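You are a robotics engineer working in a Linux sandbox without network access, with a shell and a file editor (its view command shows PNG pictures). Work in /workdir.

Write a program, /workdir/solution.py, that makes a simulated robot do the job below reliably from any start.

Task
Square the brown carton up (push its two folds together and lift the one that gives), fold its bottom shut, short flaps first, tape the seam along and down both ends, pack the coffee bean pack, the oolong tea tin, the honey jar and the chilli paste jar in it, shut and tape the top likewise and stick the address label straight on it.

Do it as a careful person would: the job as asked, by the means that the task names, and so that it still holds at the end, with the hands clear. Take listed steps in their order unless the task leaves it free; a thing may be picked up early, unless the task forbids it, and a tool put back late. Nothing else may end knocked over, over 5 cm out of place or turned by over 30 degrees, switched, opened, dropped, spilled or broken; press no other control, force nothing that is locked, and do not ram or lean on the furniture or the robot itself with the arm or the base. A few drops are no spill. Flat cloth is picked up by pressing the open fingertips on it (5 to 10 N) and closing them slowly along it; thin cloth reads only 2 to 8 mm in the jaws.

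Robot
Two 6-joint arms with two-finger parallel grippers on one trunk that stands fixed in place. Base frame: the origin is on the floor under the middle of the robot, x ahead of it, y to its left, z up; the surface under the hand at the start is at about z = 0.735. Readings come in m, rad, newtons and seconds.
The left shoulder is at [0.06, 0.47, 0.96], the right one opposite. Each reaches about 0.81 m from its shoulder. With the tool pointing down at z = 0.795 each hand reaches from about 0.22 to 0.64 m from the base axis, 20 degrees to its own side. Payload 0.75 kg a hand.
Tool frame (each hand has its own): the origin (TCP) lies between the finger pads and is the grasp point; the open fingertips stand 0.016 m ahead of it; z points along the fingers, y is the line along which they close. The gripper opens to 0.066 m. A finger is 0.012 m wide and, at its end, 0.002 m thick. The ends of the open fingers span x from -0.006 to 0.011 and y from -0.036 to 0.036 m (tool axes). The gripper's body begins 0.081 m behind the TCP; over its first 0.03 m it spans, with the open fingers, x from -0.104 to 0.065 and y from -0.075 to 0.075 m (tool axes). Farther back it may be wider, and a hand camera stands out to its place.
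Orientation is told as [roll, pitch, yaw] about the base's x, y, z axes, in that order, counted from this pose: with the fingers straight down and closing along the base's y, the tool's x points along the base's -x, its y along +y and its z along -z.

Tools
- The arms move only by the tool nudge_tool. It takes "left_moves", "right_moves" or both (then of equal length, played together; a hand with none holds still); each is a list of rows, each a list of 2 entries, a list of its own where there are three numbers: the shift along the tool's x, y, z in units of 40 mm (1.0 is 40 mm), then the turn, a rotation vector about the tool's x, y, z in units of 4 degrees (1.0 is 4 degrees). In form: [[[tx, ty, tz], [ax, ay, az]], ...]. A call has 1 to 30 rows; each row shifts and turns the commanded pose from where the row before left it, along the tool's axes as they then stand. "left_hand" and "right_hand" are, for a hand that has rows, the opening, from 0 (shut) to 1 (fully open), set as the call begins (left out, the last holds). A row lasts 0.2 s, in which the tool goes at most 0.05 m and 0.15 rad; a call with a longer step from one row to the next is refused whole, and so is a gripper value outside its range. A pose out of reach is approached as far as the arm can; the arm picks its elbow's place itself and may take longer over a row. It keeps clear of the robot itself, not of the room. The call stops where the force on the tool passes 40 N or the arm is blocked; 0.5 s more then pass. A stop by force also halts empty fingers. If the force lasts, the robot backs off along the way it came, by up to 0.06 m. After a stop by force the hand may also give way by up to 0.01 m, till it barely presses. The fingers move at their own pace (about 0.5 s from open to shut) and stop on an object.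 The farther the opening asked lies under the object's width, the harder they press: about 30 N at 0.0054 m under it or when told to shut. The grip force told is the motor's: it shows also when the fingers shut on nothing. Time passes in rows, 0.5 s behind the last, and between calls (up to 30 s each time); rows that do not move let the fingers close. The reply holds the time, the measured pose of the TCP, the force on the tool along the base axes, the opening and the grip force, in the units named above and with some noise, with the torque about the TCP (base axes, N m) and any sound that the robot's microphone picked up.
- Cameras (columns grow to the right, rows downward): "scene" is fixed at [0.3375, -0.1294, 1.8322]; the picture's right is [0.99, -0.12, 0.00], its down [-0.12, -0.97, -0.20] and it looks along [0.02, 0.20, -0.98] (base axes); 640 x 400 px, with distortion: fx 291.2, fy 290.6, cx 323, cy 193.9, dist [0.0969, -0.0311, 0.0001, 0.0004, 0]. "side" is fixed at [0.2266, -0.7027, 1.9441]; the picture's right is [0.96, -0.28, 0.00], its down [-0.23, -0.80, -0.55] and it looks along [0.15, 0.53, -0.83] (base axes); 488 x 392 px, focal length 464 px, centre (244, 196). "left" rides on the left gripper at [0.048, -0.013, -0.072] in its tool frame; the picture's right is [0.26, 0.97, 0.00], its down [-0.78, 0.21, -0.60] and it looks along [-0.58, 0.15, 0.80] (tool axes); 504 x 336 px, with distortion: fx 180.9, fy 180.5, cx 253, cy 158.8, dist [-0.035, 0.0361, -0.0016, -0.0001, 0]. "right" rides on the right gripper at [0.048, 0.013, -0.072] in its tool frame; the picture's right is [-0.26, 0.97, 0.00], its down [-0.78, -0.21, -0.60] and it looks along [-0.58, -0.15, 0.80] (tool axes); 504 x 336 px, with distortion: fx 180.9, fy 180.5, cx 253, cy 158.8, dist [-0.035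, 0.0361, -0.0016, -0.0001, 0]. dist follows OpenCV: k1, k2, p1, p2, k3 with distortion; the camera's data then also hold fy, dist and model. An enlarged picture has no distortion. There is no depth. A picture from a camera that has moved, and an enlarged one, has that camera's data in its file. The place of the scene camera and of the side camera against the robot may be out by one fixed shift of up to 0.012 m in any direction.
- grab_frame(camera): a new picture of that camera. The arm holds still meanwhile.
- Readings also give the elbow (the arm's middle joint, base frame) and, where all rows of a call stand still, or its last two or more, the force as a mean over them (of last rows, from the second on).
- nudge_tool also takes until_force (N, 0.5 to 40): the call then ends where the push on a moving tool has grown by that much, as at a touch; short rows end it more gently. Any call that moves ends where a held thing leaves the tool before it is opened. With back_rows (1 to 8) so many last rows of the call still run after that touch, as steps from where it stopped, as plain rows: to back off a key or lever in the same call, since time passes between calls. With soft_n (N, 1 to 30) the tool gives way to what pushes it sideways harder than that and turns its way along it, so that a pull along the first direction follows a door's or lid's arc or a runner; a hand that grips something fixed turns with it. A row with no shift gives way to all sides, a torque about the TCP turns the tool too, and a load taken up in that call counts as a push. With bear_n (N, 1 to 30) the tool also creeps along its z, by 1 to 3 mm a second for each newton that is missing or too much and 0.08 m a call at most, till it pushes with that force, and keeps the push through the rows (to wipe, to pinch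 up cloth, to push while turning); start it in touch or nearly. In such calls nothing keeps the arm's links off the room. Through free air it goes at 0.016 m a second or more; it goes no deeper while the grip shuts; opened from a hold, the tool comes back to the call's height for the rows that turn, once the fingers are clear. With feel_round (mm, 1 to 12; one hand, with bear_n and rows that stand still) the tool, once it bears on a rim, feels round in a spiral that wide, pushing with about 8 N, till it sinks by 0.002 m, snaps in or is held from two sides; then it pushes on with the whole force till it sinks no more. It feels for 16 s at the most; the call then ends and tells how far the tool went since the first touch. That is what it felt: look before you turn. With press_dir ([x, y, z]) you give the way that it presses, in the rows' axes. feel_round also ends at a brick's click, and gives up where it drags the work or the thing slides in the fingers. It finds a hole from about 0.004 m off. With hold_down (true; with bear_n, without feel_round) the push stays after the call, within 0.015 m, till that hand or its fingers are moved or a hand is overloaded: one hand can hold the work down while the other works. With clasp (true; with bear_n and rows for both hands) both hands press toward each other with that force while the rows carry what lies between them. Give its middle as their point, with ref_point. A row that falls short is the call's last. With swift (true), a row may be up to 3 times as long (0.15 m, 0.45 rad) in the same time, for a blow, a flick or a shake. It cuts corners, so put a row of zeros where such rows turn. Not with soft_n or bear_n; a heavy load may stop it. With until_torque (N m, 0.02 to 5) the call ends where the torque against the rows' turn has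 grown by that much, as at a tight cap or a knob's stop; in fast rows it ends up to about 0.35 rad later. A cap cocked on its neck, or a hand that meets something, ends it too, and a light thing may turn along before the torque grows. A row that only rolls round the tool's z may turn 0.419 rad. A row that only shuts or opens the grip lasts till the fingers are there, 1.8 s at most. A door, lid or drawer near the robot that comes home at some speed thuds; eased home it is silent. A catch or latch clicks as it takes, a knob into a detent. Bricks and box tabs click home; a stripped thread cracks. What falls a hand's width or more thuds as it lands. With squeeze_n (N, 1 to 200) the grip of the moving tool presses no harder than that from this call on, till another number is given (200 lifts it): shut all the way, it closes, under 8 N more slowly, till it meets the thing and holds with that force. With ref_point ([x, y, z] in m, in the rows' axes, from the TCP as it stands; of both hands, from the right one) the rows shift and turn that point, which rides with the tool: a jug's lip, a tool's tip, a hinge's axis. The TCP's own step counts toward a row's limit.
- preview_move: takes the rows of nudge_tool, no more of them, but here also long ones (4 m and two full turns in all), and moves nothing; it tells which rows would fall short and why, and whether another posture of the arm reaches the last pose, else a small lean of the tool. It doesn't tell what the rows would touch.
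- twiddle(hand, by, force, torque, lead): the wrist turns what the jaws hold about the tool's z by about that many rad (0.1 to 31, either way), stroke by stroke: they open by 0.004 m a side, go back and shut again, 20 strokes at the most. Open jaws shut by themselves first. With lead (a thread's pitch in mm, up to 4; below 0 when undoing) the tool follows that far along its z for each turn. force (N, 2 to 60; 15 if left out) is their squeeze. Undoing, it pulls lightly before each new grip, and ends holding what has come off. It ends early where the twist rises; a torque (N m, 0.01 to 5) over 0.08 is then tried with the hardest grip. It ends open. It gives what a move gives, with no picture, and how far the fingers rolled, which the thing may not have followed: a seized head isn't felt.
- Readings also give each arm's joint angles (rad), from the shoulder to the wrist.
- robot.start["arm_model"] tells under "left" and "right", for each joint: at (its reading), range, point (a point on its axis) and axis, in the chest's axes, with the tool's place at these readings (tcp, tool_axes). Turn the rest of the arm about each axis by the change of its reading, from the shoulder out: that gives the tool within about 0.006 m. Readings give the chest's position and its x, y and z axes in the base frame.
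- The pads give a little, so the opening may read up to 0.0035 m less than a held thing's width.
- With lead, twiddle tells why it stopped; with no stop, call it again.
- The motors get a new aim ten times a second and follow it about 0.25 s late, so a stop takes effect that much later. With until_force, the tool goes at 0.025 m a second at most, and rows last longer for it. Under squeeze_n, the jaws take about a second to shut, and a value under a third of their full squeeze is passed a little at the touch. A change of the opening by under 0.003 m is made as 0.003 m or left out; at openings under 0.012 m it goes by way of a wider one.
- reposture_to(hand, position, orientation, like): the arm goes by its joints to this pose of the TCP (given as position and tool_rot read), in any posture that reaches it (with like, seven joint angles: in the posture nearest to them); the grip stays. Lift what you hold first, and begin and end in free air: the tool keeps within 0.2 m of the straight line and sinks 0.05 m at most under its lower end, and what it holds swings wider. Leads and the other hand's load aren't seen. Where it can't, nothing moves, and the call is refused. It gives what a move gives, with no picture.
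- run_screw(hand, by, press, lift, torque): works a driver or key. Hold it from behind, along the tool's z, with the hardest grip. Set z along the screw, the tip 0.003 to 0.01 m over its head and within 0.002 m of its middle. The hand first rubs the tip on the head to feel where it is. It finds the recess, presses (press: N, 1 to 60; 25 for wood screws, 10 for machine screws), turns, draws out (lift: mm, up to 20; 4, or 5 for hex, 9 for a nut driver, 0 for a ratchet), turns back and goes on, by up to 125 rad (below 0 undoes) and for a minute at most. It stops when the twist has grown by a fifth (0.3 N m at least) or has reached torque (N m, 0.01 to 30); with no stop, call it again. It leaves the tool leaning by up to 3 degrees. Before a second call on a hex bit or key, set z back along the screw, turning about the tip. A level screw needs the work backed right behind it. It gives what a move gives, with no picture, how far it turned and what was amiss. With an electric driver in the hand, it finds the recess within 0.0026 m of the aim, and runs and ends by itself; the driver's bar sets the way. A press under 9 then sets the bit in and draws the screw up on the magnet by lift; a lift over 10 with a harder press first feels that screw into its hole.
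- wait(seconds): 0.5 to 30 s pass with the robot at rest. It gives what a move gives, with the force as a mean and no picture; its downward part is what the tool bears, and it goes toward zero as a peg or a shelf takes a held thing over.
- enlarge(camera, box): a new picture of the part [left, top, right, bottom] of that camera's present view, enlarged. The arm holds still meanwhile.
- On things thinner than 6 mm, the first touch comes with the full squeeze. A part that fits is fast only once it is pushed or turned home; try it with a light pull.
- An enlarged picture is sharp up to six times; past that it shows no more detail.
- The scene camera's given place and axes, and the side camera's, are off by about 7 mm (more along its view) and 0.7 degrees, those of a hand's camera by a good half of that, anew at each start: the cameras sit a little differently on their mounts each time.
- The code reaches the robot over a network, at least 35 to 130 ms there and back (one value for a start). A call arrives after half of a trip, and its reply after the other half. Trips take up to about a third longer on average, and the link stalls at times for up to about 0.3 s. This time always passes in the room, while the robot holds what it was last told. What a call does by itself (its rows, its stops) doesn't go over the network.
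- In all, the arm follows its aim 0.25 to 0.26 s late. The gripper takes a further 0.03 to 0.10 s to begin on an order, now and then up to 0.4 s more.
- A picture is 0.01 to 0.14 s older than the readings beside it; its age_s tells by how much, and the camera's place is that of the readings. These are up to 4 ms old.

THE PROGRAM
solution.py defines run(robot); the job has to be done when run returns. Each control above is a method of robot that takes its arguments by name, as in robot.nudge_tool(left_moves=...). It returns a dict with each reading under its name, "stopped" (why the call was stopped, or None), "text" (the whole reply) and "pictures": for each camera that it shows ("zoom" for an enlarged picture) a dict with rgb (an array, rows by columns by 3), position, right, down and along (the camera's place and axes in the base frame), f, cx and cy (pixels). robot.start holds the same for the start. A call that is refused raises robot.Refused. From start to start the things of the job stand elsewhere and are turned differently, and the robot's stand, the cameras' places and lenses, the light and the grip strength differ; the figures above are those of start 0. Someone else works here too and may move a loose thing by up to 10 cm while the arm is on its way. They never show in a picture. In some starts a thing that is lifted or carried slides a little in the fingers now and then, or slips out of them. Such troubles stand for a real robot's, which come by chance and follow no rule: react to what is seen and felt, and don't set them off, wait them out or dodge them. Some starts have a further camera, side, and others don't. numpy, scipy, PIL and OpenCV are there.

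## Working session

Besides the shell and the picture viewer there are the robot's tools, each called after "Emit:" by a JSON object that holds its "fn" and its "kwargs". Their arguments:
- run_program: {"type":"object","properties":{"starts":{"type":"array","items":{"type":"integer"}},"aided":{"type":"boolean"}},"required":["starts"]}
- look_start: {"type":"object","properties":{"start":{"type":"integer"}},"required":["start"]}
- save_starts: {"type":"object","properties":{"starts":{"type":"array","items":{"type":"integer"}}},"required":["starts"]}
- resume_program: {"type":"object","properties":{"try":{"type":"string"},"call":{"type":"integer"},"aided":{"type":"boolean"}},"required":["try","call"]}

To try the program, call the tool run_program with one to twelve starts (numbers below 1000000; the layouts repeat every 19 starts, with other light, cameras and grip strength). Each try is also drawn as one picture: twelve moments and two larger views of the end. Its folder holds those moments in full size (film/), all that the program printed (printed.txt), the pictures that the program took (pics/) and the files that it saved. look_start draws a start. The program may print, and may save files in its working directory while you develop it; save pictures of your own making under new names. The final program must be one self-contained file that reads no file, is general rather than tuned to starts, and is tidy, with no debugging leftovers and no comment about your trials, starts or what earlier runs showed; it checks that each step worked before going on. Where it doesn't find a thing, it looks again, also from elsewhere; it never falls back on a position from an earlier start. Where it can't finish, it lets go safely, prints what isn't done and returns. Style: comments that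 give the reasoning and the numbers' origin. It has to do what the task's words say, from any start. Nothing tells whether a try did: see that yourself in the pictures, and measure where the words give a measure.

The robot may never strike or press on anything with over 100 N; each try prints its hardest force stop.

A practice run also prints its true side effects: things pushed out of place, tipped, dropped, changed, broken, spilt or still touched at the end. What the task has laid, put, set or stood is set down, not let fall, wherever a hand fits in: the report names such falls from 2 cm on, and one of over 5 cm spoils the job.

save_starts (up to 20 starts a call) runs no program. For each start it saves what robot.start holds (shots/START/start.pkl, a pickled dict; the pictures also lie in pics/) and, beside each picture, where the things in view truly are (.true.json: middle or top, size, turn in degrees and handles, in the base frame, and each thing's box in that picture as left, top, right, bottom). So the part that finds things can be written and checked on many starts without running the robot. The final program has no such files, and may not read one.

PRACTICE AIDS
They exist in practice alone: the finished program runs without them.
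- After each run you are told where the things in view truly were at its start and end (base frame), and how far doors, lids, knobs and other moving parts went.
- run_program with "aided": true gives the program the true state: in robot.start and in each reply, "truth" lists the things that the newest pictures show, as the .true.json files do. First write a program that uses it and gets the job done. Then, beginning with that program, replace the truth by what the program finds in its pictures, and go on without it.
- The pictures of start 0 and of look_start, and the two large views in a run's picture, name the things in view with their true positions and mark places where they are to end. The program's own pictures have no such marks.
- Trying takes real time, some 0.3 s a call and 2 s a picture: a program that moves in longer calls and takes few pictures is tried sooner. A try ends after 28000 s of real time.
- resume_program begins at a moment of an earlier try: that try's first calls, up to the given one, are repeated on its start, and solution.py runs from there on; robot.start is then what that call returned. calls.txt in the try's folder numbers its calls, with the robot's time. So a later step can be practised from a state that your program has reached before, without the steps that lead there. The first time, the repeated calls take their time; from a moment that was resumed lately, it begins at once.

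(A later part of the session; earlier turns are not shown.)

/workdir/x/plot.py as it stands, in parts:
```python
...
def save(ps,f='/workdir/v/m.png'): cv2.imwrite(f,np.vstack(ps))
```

```bash
cd /workdir; ls runs | tail -8; for s in 60 61 63 69; do echo == $s; cat runs/106_start$s/printed.txt | tail -15; ls runs/106_start$s; done
```

```text
105_start47
105_start49
105_start51
105_start56
106_start60
106_start61
106_start63
106_start69
== 60
calls.txt
film
film.png
pics
printed.txt
solution.py
== 61
calls.txt
film
film.png
pics
printed.txt
solution.py
== 63
calls.txt
film
film.png
pics
printed.txt
solution.py
== 69
calls.txt
film
film.png
pics
printed.txt
solution.py
```

View /workdir/runs/106_start60/film.png

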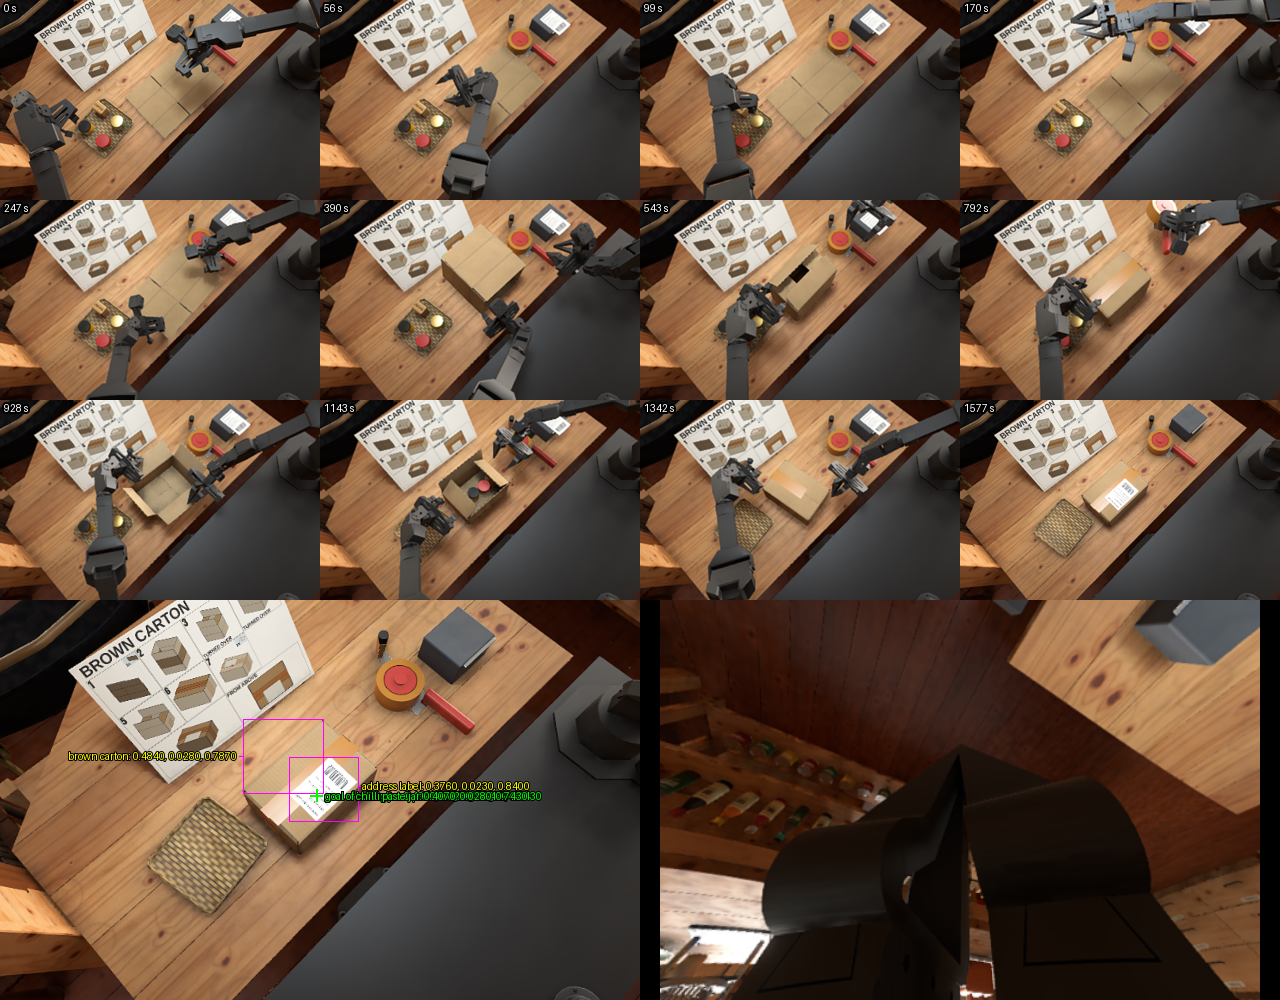

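View /workdir/runs/106_start61/film.png

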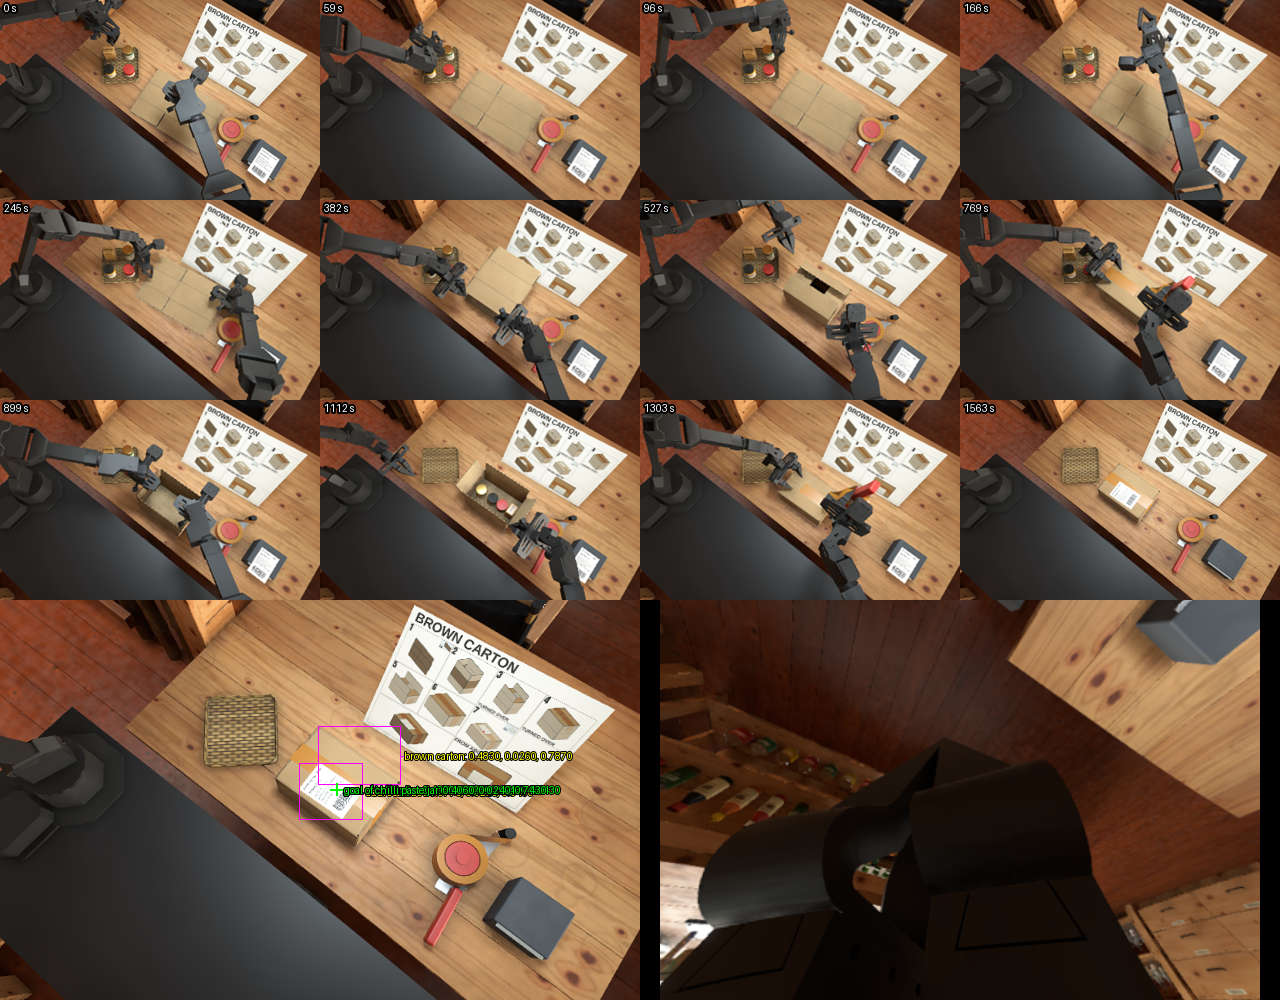

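```bash
cd /workdir; ls runs/106_start60/film runs/106_start60/pics | head -40; ls runs/106_start60/pics | wc -l; tail -5 runs/106_start60/calls.txt; wc -l src/*
```

```text
runs/106_start60/film:
00_0s.png
01_56s.png
02_99s.png
03_170s.png
04_247s.png
05_390s.png
06_543s.png
07_792s.png
08_928s.png
09_1143s.png
10_1342s.png
11_1577s.png

runs/106_start60/pics:
000_left.json
000_left.png
000_right.json
000_right.png
000_scene.json
000_scene.png
000_side.json
000_side.png
005_zoom.json
005_zoom.png
006_zoom.json
006_zoom.png
007_zoom.json
007_zoom.png
008_zoom.json
008_zoom.png
010_zoom.json
010_zoom.png
011_zoom.json
011_zoom.png
012_zoom.json
012_zoom.png
013_zoom.json
013_zoom.png
014_zoom.json
332
823 1564.2 s nudge_tool
824 1565.2 s nudge_tool
825 1566.9 s wait
826 1571.5 s nudge_tool
827 1576.6 s nudge_tool
   199 src/a_math.py
   512 src/b_rig.py
   211 src/c1_view.py
   135 src/c2_cameras.py
   159 src/c3_eyes.py
   175 src/c4_carton.py
   213 src/c5_eyes.py
  1112 src/d_steps.py
    17 src/e_run.py
  2733 total
```

```bash
cd /workdir; python3 - <<'E'
from PIL import Image
import glob
ims=[]
for s in (60,61,63,69):
    fs=sorted(glob.glob(f'runs/106_start{s}/film/*.png'))
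    im=Image.open(fs[-1]); print(im.size)
    ims.append(im)
    ps=sorted(glob.glob(f'runs/106_start{s}/pics/*.png'))
    print([p.split('/')[-1] for p in ps[-8:]])
w,h=ims[0].size
M=Image.new('RGB',(2*w,2*h))
for i,im in enumerate(ims): M.paste(im,((i%2)*w,(i//2)*h))
M.save('v/m.png')
E
```

```text
(640, 400)
['840_zoom.png', '846_right.png', '854_zoom.png', '856_zoom.png', '858_zoom.png', '870_zoom.png', '874_zoom.png', '878_zoom.png']
(640, 400)
['835_zoom.png', '837_zoom.png', '840_right.png', '847_zoom.png', '849_zoom.png', '851_zoom.png', '865_zoom.png', '869_zoom.png']
(640, 400)
['851_zoom.png', '853_zoom.png', '860_right.png', '867_zoom.png', '871_zoom.png', '874_zoom.png', '887_zoom.png', '891_zoom.png']
(640, 400)
['825_zoom.png', '827_zoom.png', '833_right.png', '841_zoom.png', '845_zoom.png', '847_zoom.png', '861_zoom.png', '865_zoom.png']
```

View /workdir/v/m.png

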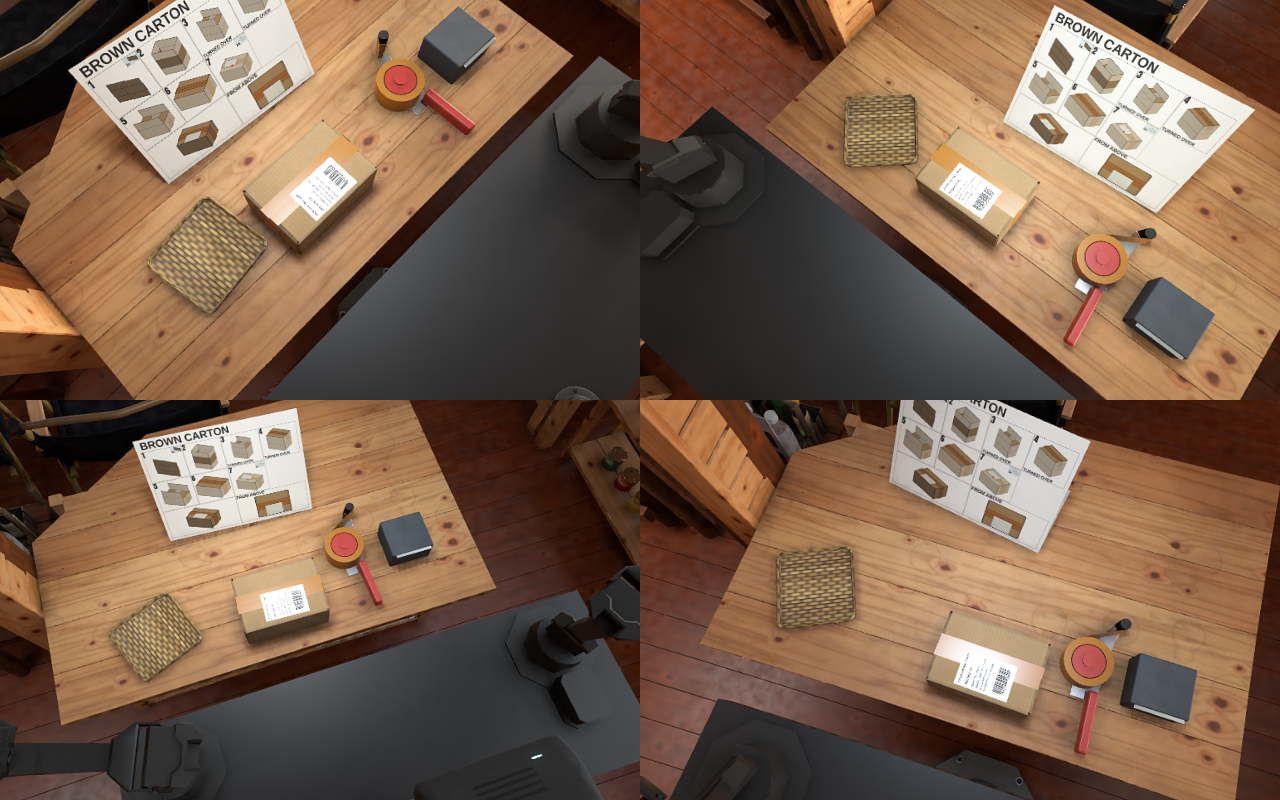

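```bash
cd /workdir; sed -n 1,400p src/d_steps.py
```

```text
# --------------------------------------------------------------------- steps

ROLLS = ((1, 1), (-1, -1), (1, -1), (-1, 1))
GUN_BALLS = np.array([[0.027 * np.cos(a), 0.027 * np.sin(a), 0, 0.027] for a in np.arange(8) * np.pi / 4]
                     + [[u, -0.026, 0, 0.022] for u in (-0.11, -0.145, -0.175)]
                     + [[0.07, -0.035, 0, 0.025], [0.1, -0.055, 0, 0.022]])
FINGER_ENDS = np.array([[x, y, TIP] for x in (-0.006, 0.007) for y in (-0.035, -0.033, 0.033, 0.035)])
LEFT_CORNER = vec(-0.005, 0.033, TIP)
# wall angle; left hand: height, roll, tilt, swing, lean
AT_FOLD = np.array([(20, 0, -12, 28, 45, 0), (30, 0.003, -8, 28, 60, 4), (45, 0.005, 0, 22, 85, 18),
                    (60, 0.005, 0, 10, 90, 28), (75, 0.005, 0, 0, 90, 35), (88, 0.005, 0, 0, 90, 40)])
ALONG = 0, -0.03, 0.03
SQUEEZES = list(product((0, 0.03, 0.06, 0.09), ALONG, (1, -1)))
BOTTOM_UP, UPRIGHT = 0.912, 0.838
FORK = 0.04
LEVERED = 0.0236                    # the gun's handle reads 21.6 to 23 mm; more, and it is prising the fingers apart
LABEL_PLACE = vec(-0.031, 0, CARD), rot_z(np.pi / 2)


def left_at_fold(along, angle, gap, least=0.0, late=1.0):
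    low, roll, tilt, swing, lean = (np.interp(angle, AT_FOLD[:, 0], column) for column in AT_FOLD.T[1:])
    lean *= (lean / AT_FOLD[-1, -1]) ** (late - 1)
    across = rot_z(-swing * DEG) @ -Y
    axes = rot_x(-lean * DEG) @ axes_zy(across * np.tan(tilt * DEG) - Z, -across) @ rot_y(roll * DEG)
    return posed(axes, LEFT_CORNER, vec(along, gap, max(low, least) - ((FINGER_ENDS - LEFT_CORNER) @ axes[2]).min()))


def outer_tip(roll):
    return vec(0, -0.033 * roll, TIP)


def right_fold(along, angle, reach=0.15):
    return vec(along, -0.22, CARD) + rot_x(-angle * DEG) @ -Y * reach


def right_at_fold(along, angle, gap, roll):
    return posed(axes_zx(Y * np.tan(15 * DEG) - Z, -X * roll), outer_tip(roll), right_fold(along, angle, 0.152 + gap))


def at_folds(fold, option, angle, gap, up=0.0):
    shift, along, roll = option
    fold = shifted(fold, Z * up - Y * shift * max(angle - 25, 0) / 35)
    return {"left": compose(fold, left_at_fold(along, angle, gap)),
            "right": compose(fold, right_at_fold(along, angle, min(gap, -0.008) if angle > 40 else gap, roll))}


def squeezing(fold, option):
    stops = ((2, 0.008, 0.05), (2, 0.006), (2, -0.007), (20, -0.012), (30, -0.009), (45, -0.004), (60, -0.002),
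             (45, -0.005), (30, -0.005), (20, -0.004), (20, 0.008), (20, 0.01, 0.06))
    return by_hand([at_folds(fold, option, *stop) for stop in stops])


def astride(along, angle, gap, roll, tilt, pitch):
    axes = rot_y(-pitch * DEG) @ axes_zx(Y * np.tan(tilt * DEG) - Z, -X * roll)
    fold = right_fold(along, angle)
    edge = fold + rot_x(-angle * DEG) @ -Z * CARD
    z = fold[2] + CARD - FORK * axes[2, 1] * roll + 0.006 * abs(axes[2, 0])
    slope = min(-axes[1, 2] / axes[2, 2], 1 / np.tan(angle * DEG))
    return posed(axes, vec(0, -FORK / 2 * roll, TIP), vec(along, edge[1] + max(edge[2] - z, 0) * slope - gap, z))


class Opening(NamedTuple):
    """One way of opening the lying carton out, from the frame at its left fold and the angle that its wall has."""

    fold: tuple
    start: float
    shift: float        # how far the carton is pushed to the right meanwhile
    steep: float        # from which wall angle on
    late: float         # over 1, the left hand leans later
    along: float        # the hands' place along the folds
    roll: int           # and the right hand's posture
    tilt: float
    pitch: float

    def fold_at(self, share=1.0):
        return shifted(self.fold, Y * (0.004 - self.shift * share))

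    def together(self, rig, angle, down=-1.0, away=0.0, up=0.0):
        angle, steep = max(angle, self.start), max(self.start, self.steep)
        fold = shifted(self.fold_at(np.clip((angle - steep) / max(self.steep + 43 - steep, 5), 0, 1)), Z * up)
        high, slope = np.interp(angle, (22, 42, 60, 90), (0.0055, 0.0095, 0.014, 0.03)), max(angle, 35) * DEG
        left = left_at_fold(self.along, angle, (CARD - (high - CARD) * np.cos(slope)) / np.sin(slope), high, self.late)
        right = astride(self.along, angle, away, self.roll, self.tilt, self.pitch * min(angle / 90, 1) ** 2)
        spring = Y * np.interp(angle, (self.start, 99), (0, 4))
        return {"left": rig.pressing("left", compose(fold, left), -spring),
                "right": rig.pressing("right", compose(fold, right), spring - Z * down)}

    def alone(self, rig, angle, down, more=0.0):
        arc = right_fold(0, angle) - right_fold(0, 99) + Y * more - Z * (MAX_OPENING - FORK) / 2 * np.sin(self.tilt * DEG)
        pose = shifted(astride(self.along, 99, 0, self.roll, self.tilt, self.pitch), arc)
        return rig.pressing("right", compose(self.fold_at(), pose), Y * 2 * (down > 2) - Z * down)

    def back(self, rig, more=0.0):
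        way = [self.alone(rig, *stop, more) for stop in ((122, 1.5), (110, 1), (98, 0), (90, -1))]
        return way + [shifted(way[-1], Z * 0.045)]

    def routes(self, rig):
        stops = (0, -1, 0.016, 0.05), (0, -1, 0.016), (0, -1, -0.005), (30, -1, -0.006), (42, 0, -0.003), (56, 0.5), (70, 1.5), (85, 3), (92, 5), (99, 7)
        routes = by_hand([self.together(rig, *stop) for stop in stops])
        routes["left"] += [drawn_back(routes["left"][-1], 0.025), shifted(drawn_back(routes["left"][-1], 0.07), Z * 0.03)]
        routes["right"] += [self.alone(rig, *stop) for stop in ((99, 7), (108, 5), (118, 3.5), (127, 3), (135, 3))] + self.back(rig)
        return routes


def aimed(head, dip, roll):
    return axes_zx(rot_z(head * DEG) @ rot_y(dip * DEG) @ X, roll * Z)


def tip_at(frame, axes, at):
    return compose(frame, posed(axes, POINT, at))


def drawn_back(pose, distance):
    return shifted(pose, -pose[1][:, 2] * distance)


def flap_push(top, out, head, along, roll, angles, steepest=50):
    return [tip_at(top, aimed(head, np.clip(28 + a / 4, 28, steepest), roll),
                   on_flap(out, a, 0.06 - 0.008 * np.clip(a / 90, 0, 1)) + along) for a in angles]


def by_hand(stops):
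    """Routes out of a list of stops, each a pose for both hands."""
    return {hand: [stop[hand] for stop in stops] for hand in HANDS}


class Job:
    def __init__(self, rig, eyes):
        self.rig, self.eyes = rig, eyes
        self.busy = ()                  # the hands that must stay where they are
        self.looked = None              # what was looked at last, and the robot's time then
        self.grasp = None               # while the gun is held: the tool's pose in its frame
        self.gun_home, self.gun_put_back = None, True
        self.packed, self.strips, self.turns, self.smoothed = [], [], 0, False
        self.twist = 2.5
        self.again = False              # whether the present step has been tried before
        self.heights = iter((0, -0.001, 0.0007) * 9)

    def look(self, name, wide=False):
        """Finds a thing: with the hands out of the way, else widely with the arms parked, else from a hand's camera."""
        rig, eyes = self.rig, self.eyes
        if self.looked != (name, rig.reading["time"]):
            free = [hand for hand in HANDS if hand not in self.busy]
            for hand in free:
                self.step_aside(hand, name)
            if wide or not eyes.find(name, eyes.view_of(name, False), False):
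                self.park(*free)
                if not eyes.find(name, eyes.view_of(name, True), True) and not any(self.look_from(hand, name) for hand in free):
                    raise Trouble(f"the {name} is not to be found")
            self.looked = name, rig.reading["time"]
        return eyes.carton.top if name == "carton" else eyes.at[name]

    def step_aside(self, hand, name):
        """Takes a hand out to its side if it hides a thing from the scene camera."""
        rig, arm = self.rig, self.rig.arms[hand]

        def hides(q):
            return self.eyes.hides(rig.arm_balls(hand, q), name) > 0.05

        rig.withdraw(hand)
        if not hides(arm.goal):
            return
        for out, back, up in product((0.07, 0.14, 0.22), (0, -0.07), (0.02, 0.07)):
            end = shifted(rig.goal(hand), vec(back, out * SIDE[hand], up))
            track = arm.track(rig.sample({hand: [end]}, 0.035, 0.12)[hand], arm.goal)
            if track and not hides(track[-1]) and rig.gaps(hand, track).min() > 0.015 and rig.follow({hand: track}):
                return
        self.park(hand)

    def look_from(self, hand, name):
        """Looks for a thing with a hand's camera, from 0.35 m off."""
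        rig, eyes = self.rig, self.eyes
        target = eyes.carton.lid()[0][0] if name == "carton" else eyes.at[name][0]
        ahead = place(eyes.cameras.mount[hand], vec(0, -0.14, 0.32))        # in the picture's upper part, over the fingers
        head = heading(target - SHOULDER[hand]) / DEG
        try:
            rig.enter(list(product((70, 55, 40), (1, -1))), lambda option: {hand: [posed(aimed(head, *option), ahead, target)] * 2}, "look")
        except Trouble:
            return False
        view = eyes.close_up(hand)
        return eyes.find(name, view, True, wood_tints(Plan([view], vec(*target[:2], TABLE), (0.3, 0.3))))

    def begin(self, name, options, routes_of, what, opening, skip=()):
        """Looks at a thing and takes the hands to the start of the best of its routes: anew, if it has moved by then.

        The check with the hands over it is the less sure one; where a second look refutes it, it is not made again."""
        seen = None
        for _ in range(4):
            pose = self.look(name)
            option, routes = self.rig.enter(options() if callable(options) else options, partial(routes_of, pose), what, (name, *skip), opening)
            if seen and apart(seen, pose)[0] < 0.004 or not self.eyes.moved(name, next(iter(routes))):
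                self.rig.settle(*routes, rounds=3)
                return pose, option, routes
            seen, self.looked = pose, None
        raise Trouble(f"the {name} does not stay in its place")

    def seen(self):
        self.look("carton")
        return self.eyes.carton

    def play(self, routes, first, last=None, **how):
        return self.rig.move({hand: route[first:last] for hand, route in routes.items()}, **how)

    def park(self, *hands):
        """Takes hands out to their own side, where they hide nothing from the scene camera."""
        rig = self.rig
        for hand in hands:
            side = SIDE[hand]
            if norm(rig.goal(hand)[0] - vec(0.14, 0.7 * side, 1.12)) > 0.01:
                rig.enter((0.8, 0, 1.6), lambda yaw: {hand: [(vec(0.14, 0.7 * side, 1.12), rot_z(yaw * side) @ DOWN)] * 2}, "park")

    def get_ready(self):
        """Calibrates arms and cameras against each other, and finds the things."""
        rig, cameras = self.rig, self.eyes.cameras
        # Until then the hands' places are some centimetres in doubt: they keep over all that stands on the table.
        rig.room.put("all", BASE, (vec(0.6, 0, 0.78), vec(0.6, 1, 0.05)), (vec(0.8, 0, 0.87), vec(0.17, 0.8, 0.17)),
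                     (vec(0.8, 0.8, 1), vec(0.31, 0.29, 1)))
        self.park(*HANDS)
        table, heights = self.eyes.take_stock()
        looks = []
        for hand in HANDS:
            for q in cameras.POSTURES:
                if rig.gaps(hand, [q], HANDS)[0] > 0.015:
                    rig.travel(hand, q)
                    looks.append((hand, *cameras.from_hand(hand), rig.arms[hand].way.copy()))
            self.park(hand)
        sights, left = cameras.calibrate(table, heights, looks)
        if left > 0.4 * DEG or min(sum(sight[0] == hand for sight in sights) for hand in HANDS) < 6:
            raise Trouble("the cameras do not agree on where the arms are")
        rig.room.remove("all")
        self.eyes.take_stock()
        for name in self.eyes.unsure:
            self.look(name, wide=True)
        self.gun_home = self.eyes.at["gun"]

    def work_place(self, taping=False):
        """Where the standing carton is worked on."""
        at = {name: pose[0][1] for name, pose in self.eyes.at.items()}
        height = self.eyes.carton.top[0][2] if not self.eyes.carton.lies() else BOTTOM_UP
        y = max(0.02, at["label"] + 0.4 if height < 0.9 else 0)
        if not taping:
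            y = min(y, 0.09, *(at[name] - 0.31 for name in GOODS if name not in self.packed))
        x = max(0.4, self.eyes.corner[0] + 0.085)
        return vec(x, max(y, at["gun"] + 0.2, x - 0.415), height), np.eye(3)

    # ------------------------------------------------------------ squaring

    def make_room(self, good):
        """Slides the flat or barely opened carton, under two fingertips, to where both hands fit at its folds."""
        rig, eyes, skew = self.rig, self.eyes, self.seen().skew
        fold = Y * FLAT[1] - Z * FLAT[2], np.eye(3)
        folds = np.array([[x, y, 0, 0] for x in np.linspace(-FLAT[0], FLAT[0], 26) for y in (-FLAT[1], FLAT[1])])
        hands = np.concatenate([balls_at(pose, hand_balls(MAX_OPENING)) for along in ALONG for stop in ((2, 0.006), (30, -0.008))
                                for pose in at_folds(fold, (0, along, 1), *stop).values()])

        def merit(flat):
            at = compose(flat, fold)
            if skew < 83:
                return self.room_to_open(at, skew, 0.7)
            # The squeeze drags the carton about 8 mm away from the robot, and leaves its wall at 17 degrees.
            first = rig.best(SQUEEZES, partial(squeezing, at), ("carton", "table"), MAX_OPENING, 0.7)[0]
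            return min(first, self.room_to_open(shifted(at, X * 0.008), 73, min(first, 0.7))) if first > 0 else first

        def gaps(flats, balls):
            return rig.room.gaps(np.array([balls_at(flat, balls) for flat in flats]), ("carton", "table"))

        def fit(flats):
            return np.minimum(gaps(flats, hands).reshape(len(flats), len(ALONG), -1).min(2).max(1), 0.012)

        def target(flat):
            changes = np.array(list(product(np.arange(-4, 6) * 0.015, np.arange(-4, 6) * 0.01, np.arange(-6, 7) * 3 * DEG)))
            flats = [nudged(flat, change) for change in changes]
            x, yaw = flat[0][0] + changes[:, 0], heading(flat[1][:, 0]) + changes[:, 2]
            # On its way the carton must come no nearer to its neighbours than it is, or than 5 mm.
            room = min(gaps([flat], folds).min(), 0.005)
            brush = np.min([gaps([nudged(flat, change * t) for change in changes], folds).min(1) - room for t in (0.2, 0.4, 0.7, 1)], axis=0)
            worth = (fit(flats) + 3 * np.minimum(brush, 0) - np.abs(np.clip(x, max(0.365, eyes.corner[0] + 0.1), 0.47) - x)
                     - 0.03 * (np.hypot(*changes.T[:2]) + np.abs(x - 0.45) / 2) - 0.005 * (np.abs(changes[:, 2]) + np.abs(yaw)))
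            # That is a quick guess. The best places by it are tried with the whole move, and the arms' reach.
            best = -np.inf, flat
            for index in np.argsort(-worth)[:40]:
                if best[0] < worth[index] + 0.0084:
                    best = max(best, (worth[index] + 0.012 * min(merit(flats[index]), 0.7), flats[index]), key=lambda pair: pair[0])
                    if os.environ.get('TARGET'): P('     ', np.round(changes[index] * [1000, 1000, 1 / DEG]), round(worth[index] * 1000, 1), round(merit(flats[index]), 2))  # DEV
            return best[1]

        def routes_of(_, option):
            dip, rolls = option
            flat, over = eyes.carton.flat(), 0.035 + 0.15 * np.cos(skew * DEG)
            stops = [(flat, over, 0), (flat, 0.006, 0), (flat, -0.001, 3), (to, -0.001, 3), (to, over, 0)]
            return {hand: [rig.pressing(hand, tip_at(BASE, aimed(-55 * side, dip, roll), place(pose, vec(-0.03, 0.15 * side, up + 0.005 - 0.002 * side))), -Z * force)
                           for pose, up, force in stops] for (hand, side), roll in zip(SIDE.items(), rolls)}

        for _ in range(3):
            flat, skew = self.seen().flat(), self.seen().skew
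            P('   FIT', fit([flat]), round(merit(flat), 2))  # DEV
            if merit(flat) > good and (flat[0][0] > 0.355 or skew < 83):
                return
            to = target(flat)
            if max(apart(flat, to)) < 0.001:
                return
            P('   SLIDE', np.round((to[0] - flat[0]) * 1000), round((heading(to[1][:, 0]) - heading(flat[1][:, 0])) / DEG), fit([to]))  # DEV
            _, _, routes = self.begin("carton", [(82, rolls) for rolls in ROLLS], routes_of, "slide the flat carton", 0, ("table",))
            self.play(routes, 1, 2, step=0.012)
            self.play(routes, 2, 4, step=0.005)
            self.play(routes, 4, step=0.012)
            eyes.expect_lying(compose(to, fold), skew)

    def square(self):
        if self.seen().skew > 83:
            self.make_room(0.55)
        if self.seen().skew > 83:
            self.squeeze(next(self.heights))
            self.park(*HANDS)
        if 55 < self.seen().skew < 83:
            self.make_room(0.1)
        if self.seen().skew < 83:
            self.open_out()

    def squeeze(self, higher):
        rig, eyes = self.rig, self.eyes
        raised = {hand: 0.0 for hand in HANDS}

        def hands(option, *stop):
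            return {hand: shifted(pose, Z * raised[hand]) for hand, pose in at_folds(eyes.carton.left_fold(), option, *stop).items()}

        def routes_of(_, option):
            routes = squeezing(eyes.carton.left_fold(), option)
            return {hand: [shifted(pose, Z * raised[hand]) for pose in route] for hand, route in routes.items()}

        _, option, _ = self.begin("carton", SQUEEZES, routes_of, "squeeze the folds", MAX_OPENING, ("table",))
        points = {"left": LEFT_CORNER, "right": outer_tip(option[2])}

        def span():
            return norm(np.subtract(*(place(rig.pose(hand), points[hand]) for hand in HANDS)))

        def told():  # DEV
            return round(span() * 1000, 1), *[np.round(rig.miss(hand, points[hand]) * 1000, 1) for hand in HANDS], *[np.round(rig.force(hand)) for hand in HANDS]  # DEV

        rig.move(hands(option, 2, 0.007, 0.012), step=0.015)
        rig.settle(*HANDS)
        touch = hands(option, 2, 0.006)
        touch["right"] = shifted(touch["right"], -Z * 0.0078)
        rig.move({hand: shifted(pose, -Z * 0.004) for hand, pose in touch.items()}, step=0.005)
        for hand, more in (("left", 0.0005), ("right", higher)):
            raised[hand] = np.clip(place(rig.pose(hand), points[hand])[2] - place(touch[hand], points[hand])[2], -0.003, 0.003) + more
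        rig.move(hands(option, 2, 0.003), step=0.005)
        for hand in HANDS:
            rig.settle(hand, point=points[hand], within=vec(0.002, 0.0015, 0.0006), rounds=8)
        P('   SET', np.round([raised[hand] * 1000 for hand in HANDS], 1), *told())  # DEV
        rig.swivel({hand: -eyes.carton.top[1][:, 1] * side * 0.01 for hand, side in SIDE.items()})
        flat = span()
        P('   FLAT', *told())  # DEV
        if DRY: flat = 0.37  # DEV
        push, opened = 0.007, False
        while not opened and flat > 0.361 and push < 0.04 and abs(rig.force("right")[1]) < 27:
            push += 0.005
            raised["left"] += 0.001 + np.clip((rig.force("left")[2] - 6) / 3000, -0.002, 0.005)
            try:
                for angle in (8, 20):
                    rig.move(hands(option, angle, -push), step=0.008)
            except Stop:
                break
            P('   PUSH', round(push * 1000), round(raised["left"] * 1000, 1), *told())  # DEV
            opened = flat - span() > 0.0023
            if DRY: opened, flat = True, span() + 0.005  # DEV
        self.eyes.note("20")  # DEV
        raised["left"] = 0.0
        if opened and flat - span() < 0.02:
            routes = routes_of(None, option)
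            self.play(routes, 3, 7, step=0.006)
            self.eyes.note("60")  # DEV
            self.play(routes, 7, step=0.008)
            eyes.expect_lying(eyes.carton.left_fold(), 70)
        else:
            rig.move(by_hand([hands(option, *stop) for stop in ((12, -0.008), (1, -0.005), (2, 0.006), (2, 0.008, 0.05))]), step=0.006)

    def openings(self, fold, skew):
        """The ways of opening the carton out that are worth trying, those that end near the work place first."""
        walls = np.array([[x, y + np.cos(angle * DEG) * r, np.sin(angle * DEG) * r, 0.012] for y, angle in ((0, 43), (-0.22, 100))
                          for x in np.linspace(-0.13, 0.13, 10) for r in np.linspace(0.03, 0.155, 7)])

        def is_free(shift):
            there = shifted(fold, Y * (0.004 - shift))
            return there[0][1] > 0.03 and self.rig.room.gaps(balls_at(there, walls), ("carton", "table")).min() > 0

        wanted = fold[0][1] - 0.11 - self.work_place()[0][1]
        shifts = sorted(filter(is_free, np.arange(0, 0.125, 0.015)), key=lambda s: abs(s - wanted)) or [0.06]
        return [Opening(fold, np.clip(90 - skew, 10, 80), shift, steep, late, along, *right)
                for steep, late in ((42, 1), (28, 1), (28, 3.5)) for shift in shifts for along in ALONG
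                for right in ((1, 20, 12), (1, 20, 25), (1, 28, 25), (1, 22, 0), (-1, 22, 25))]

    def room_to_open(self, fold, skew, enough):
        options = [way for way in self.openings(fold, skew) if way.pitch == 12 or way.tilt == 28]
        return self.rig.best(options, lambda way: way.routes(self.rig), ("carton", "table"), MAX_OPENING, enough)[0]

    def open_out(self):
        rig, eyes = self.rig, self.eyes
```

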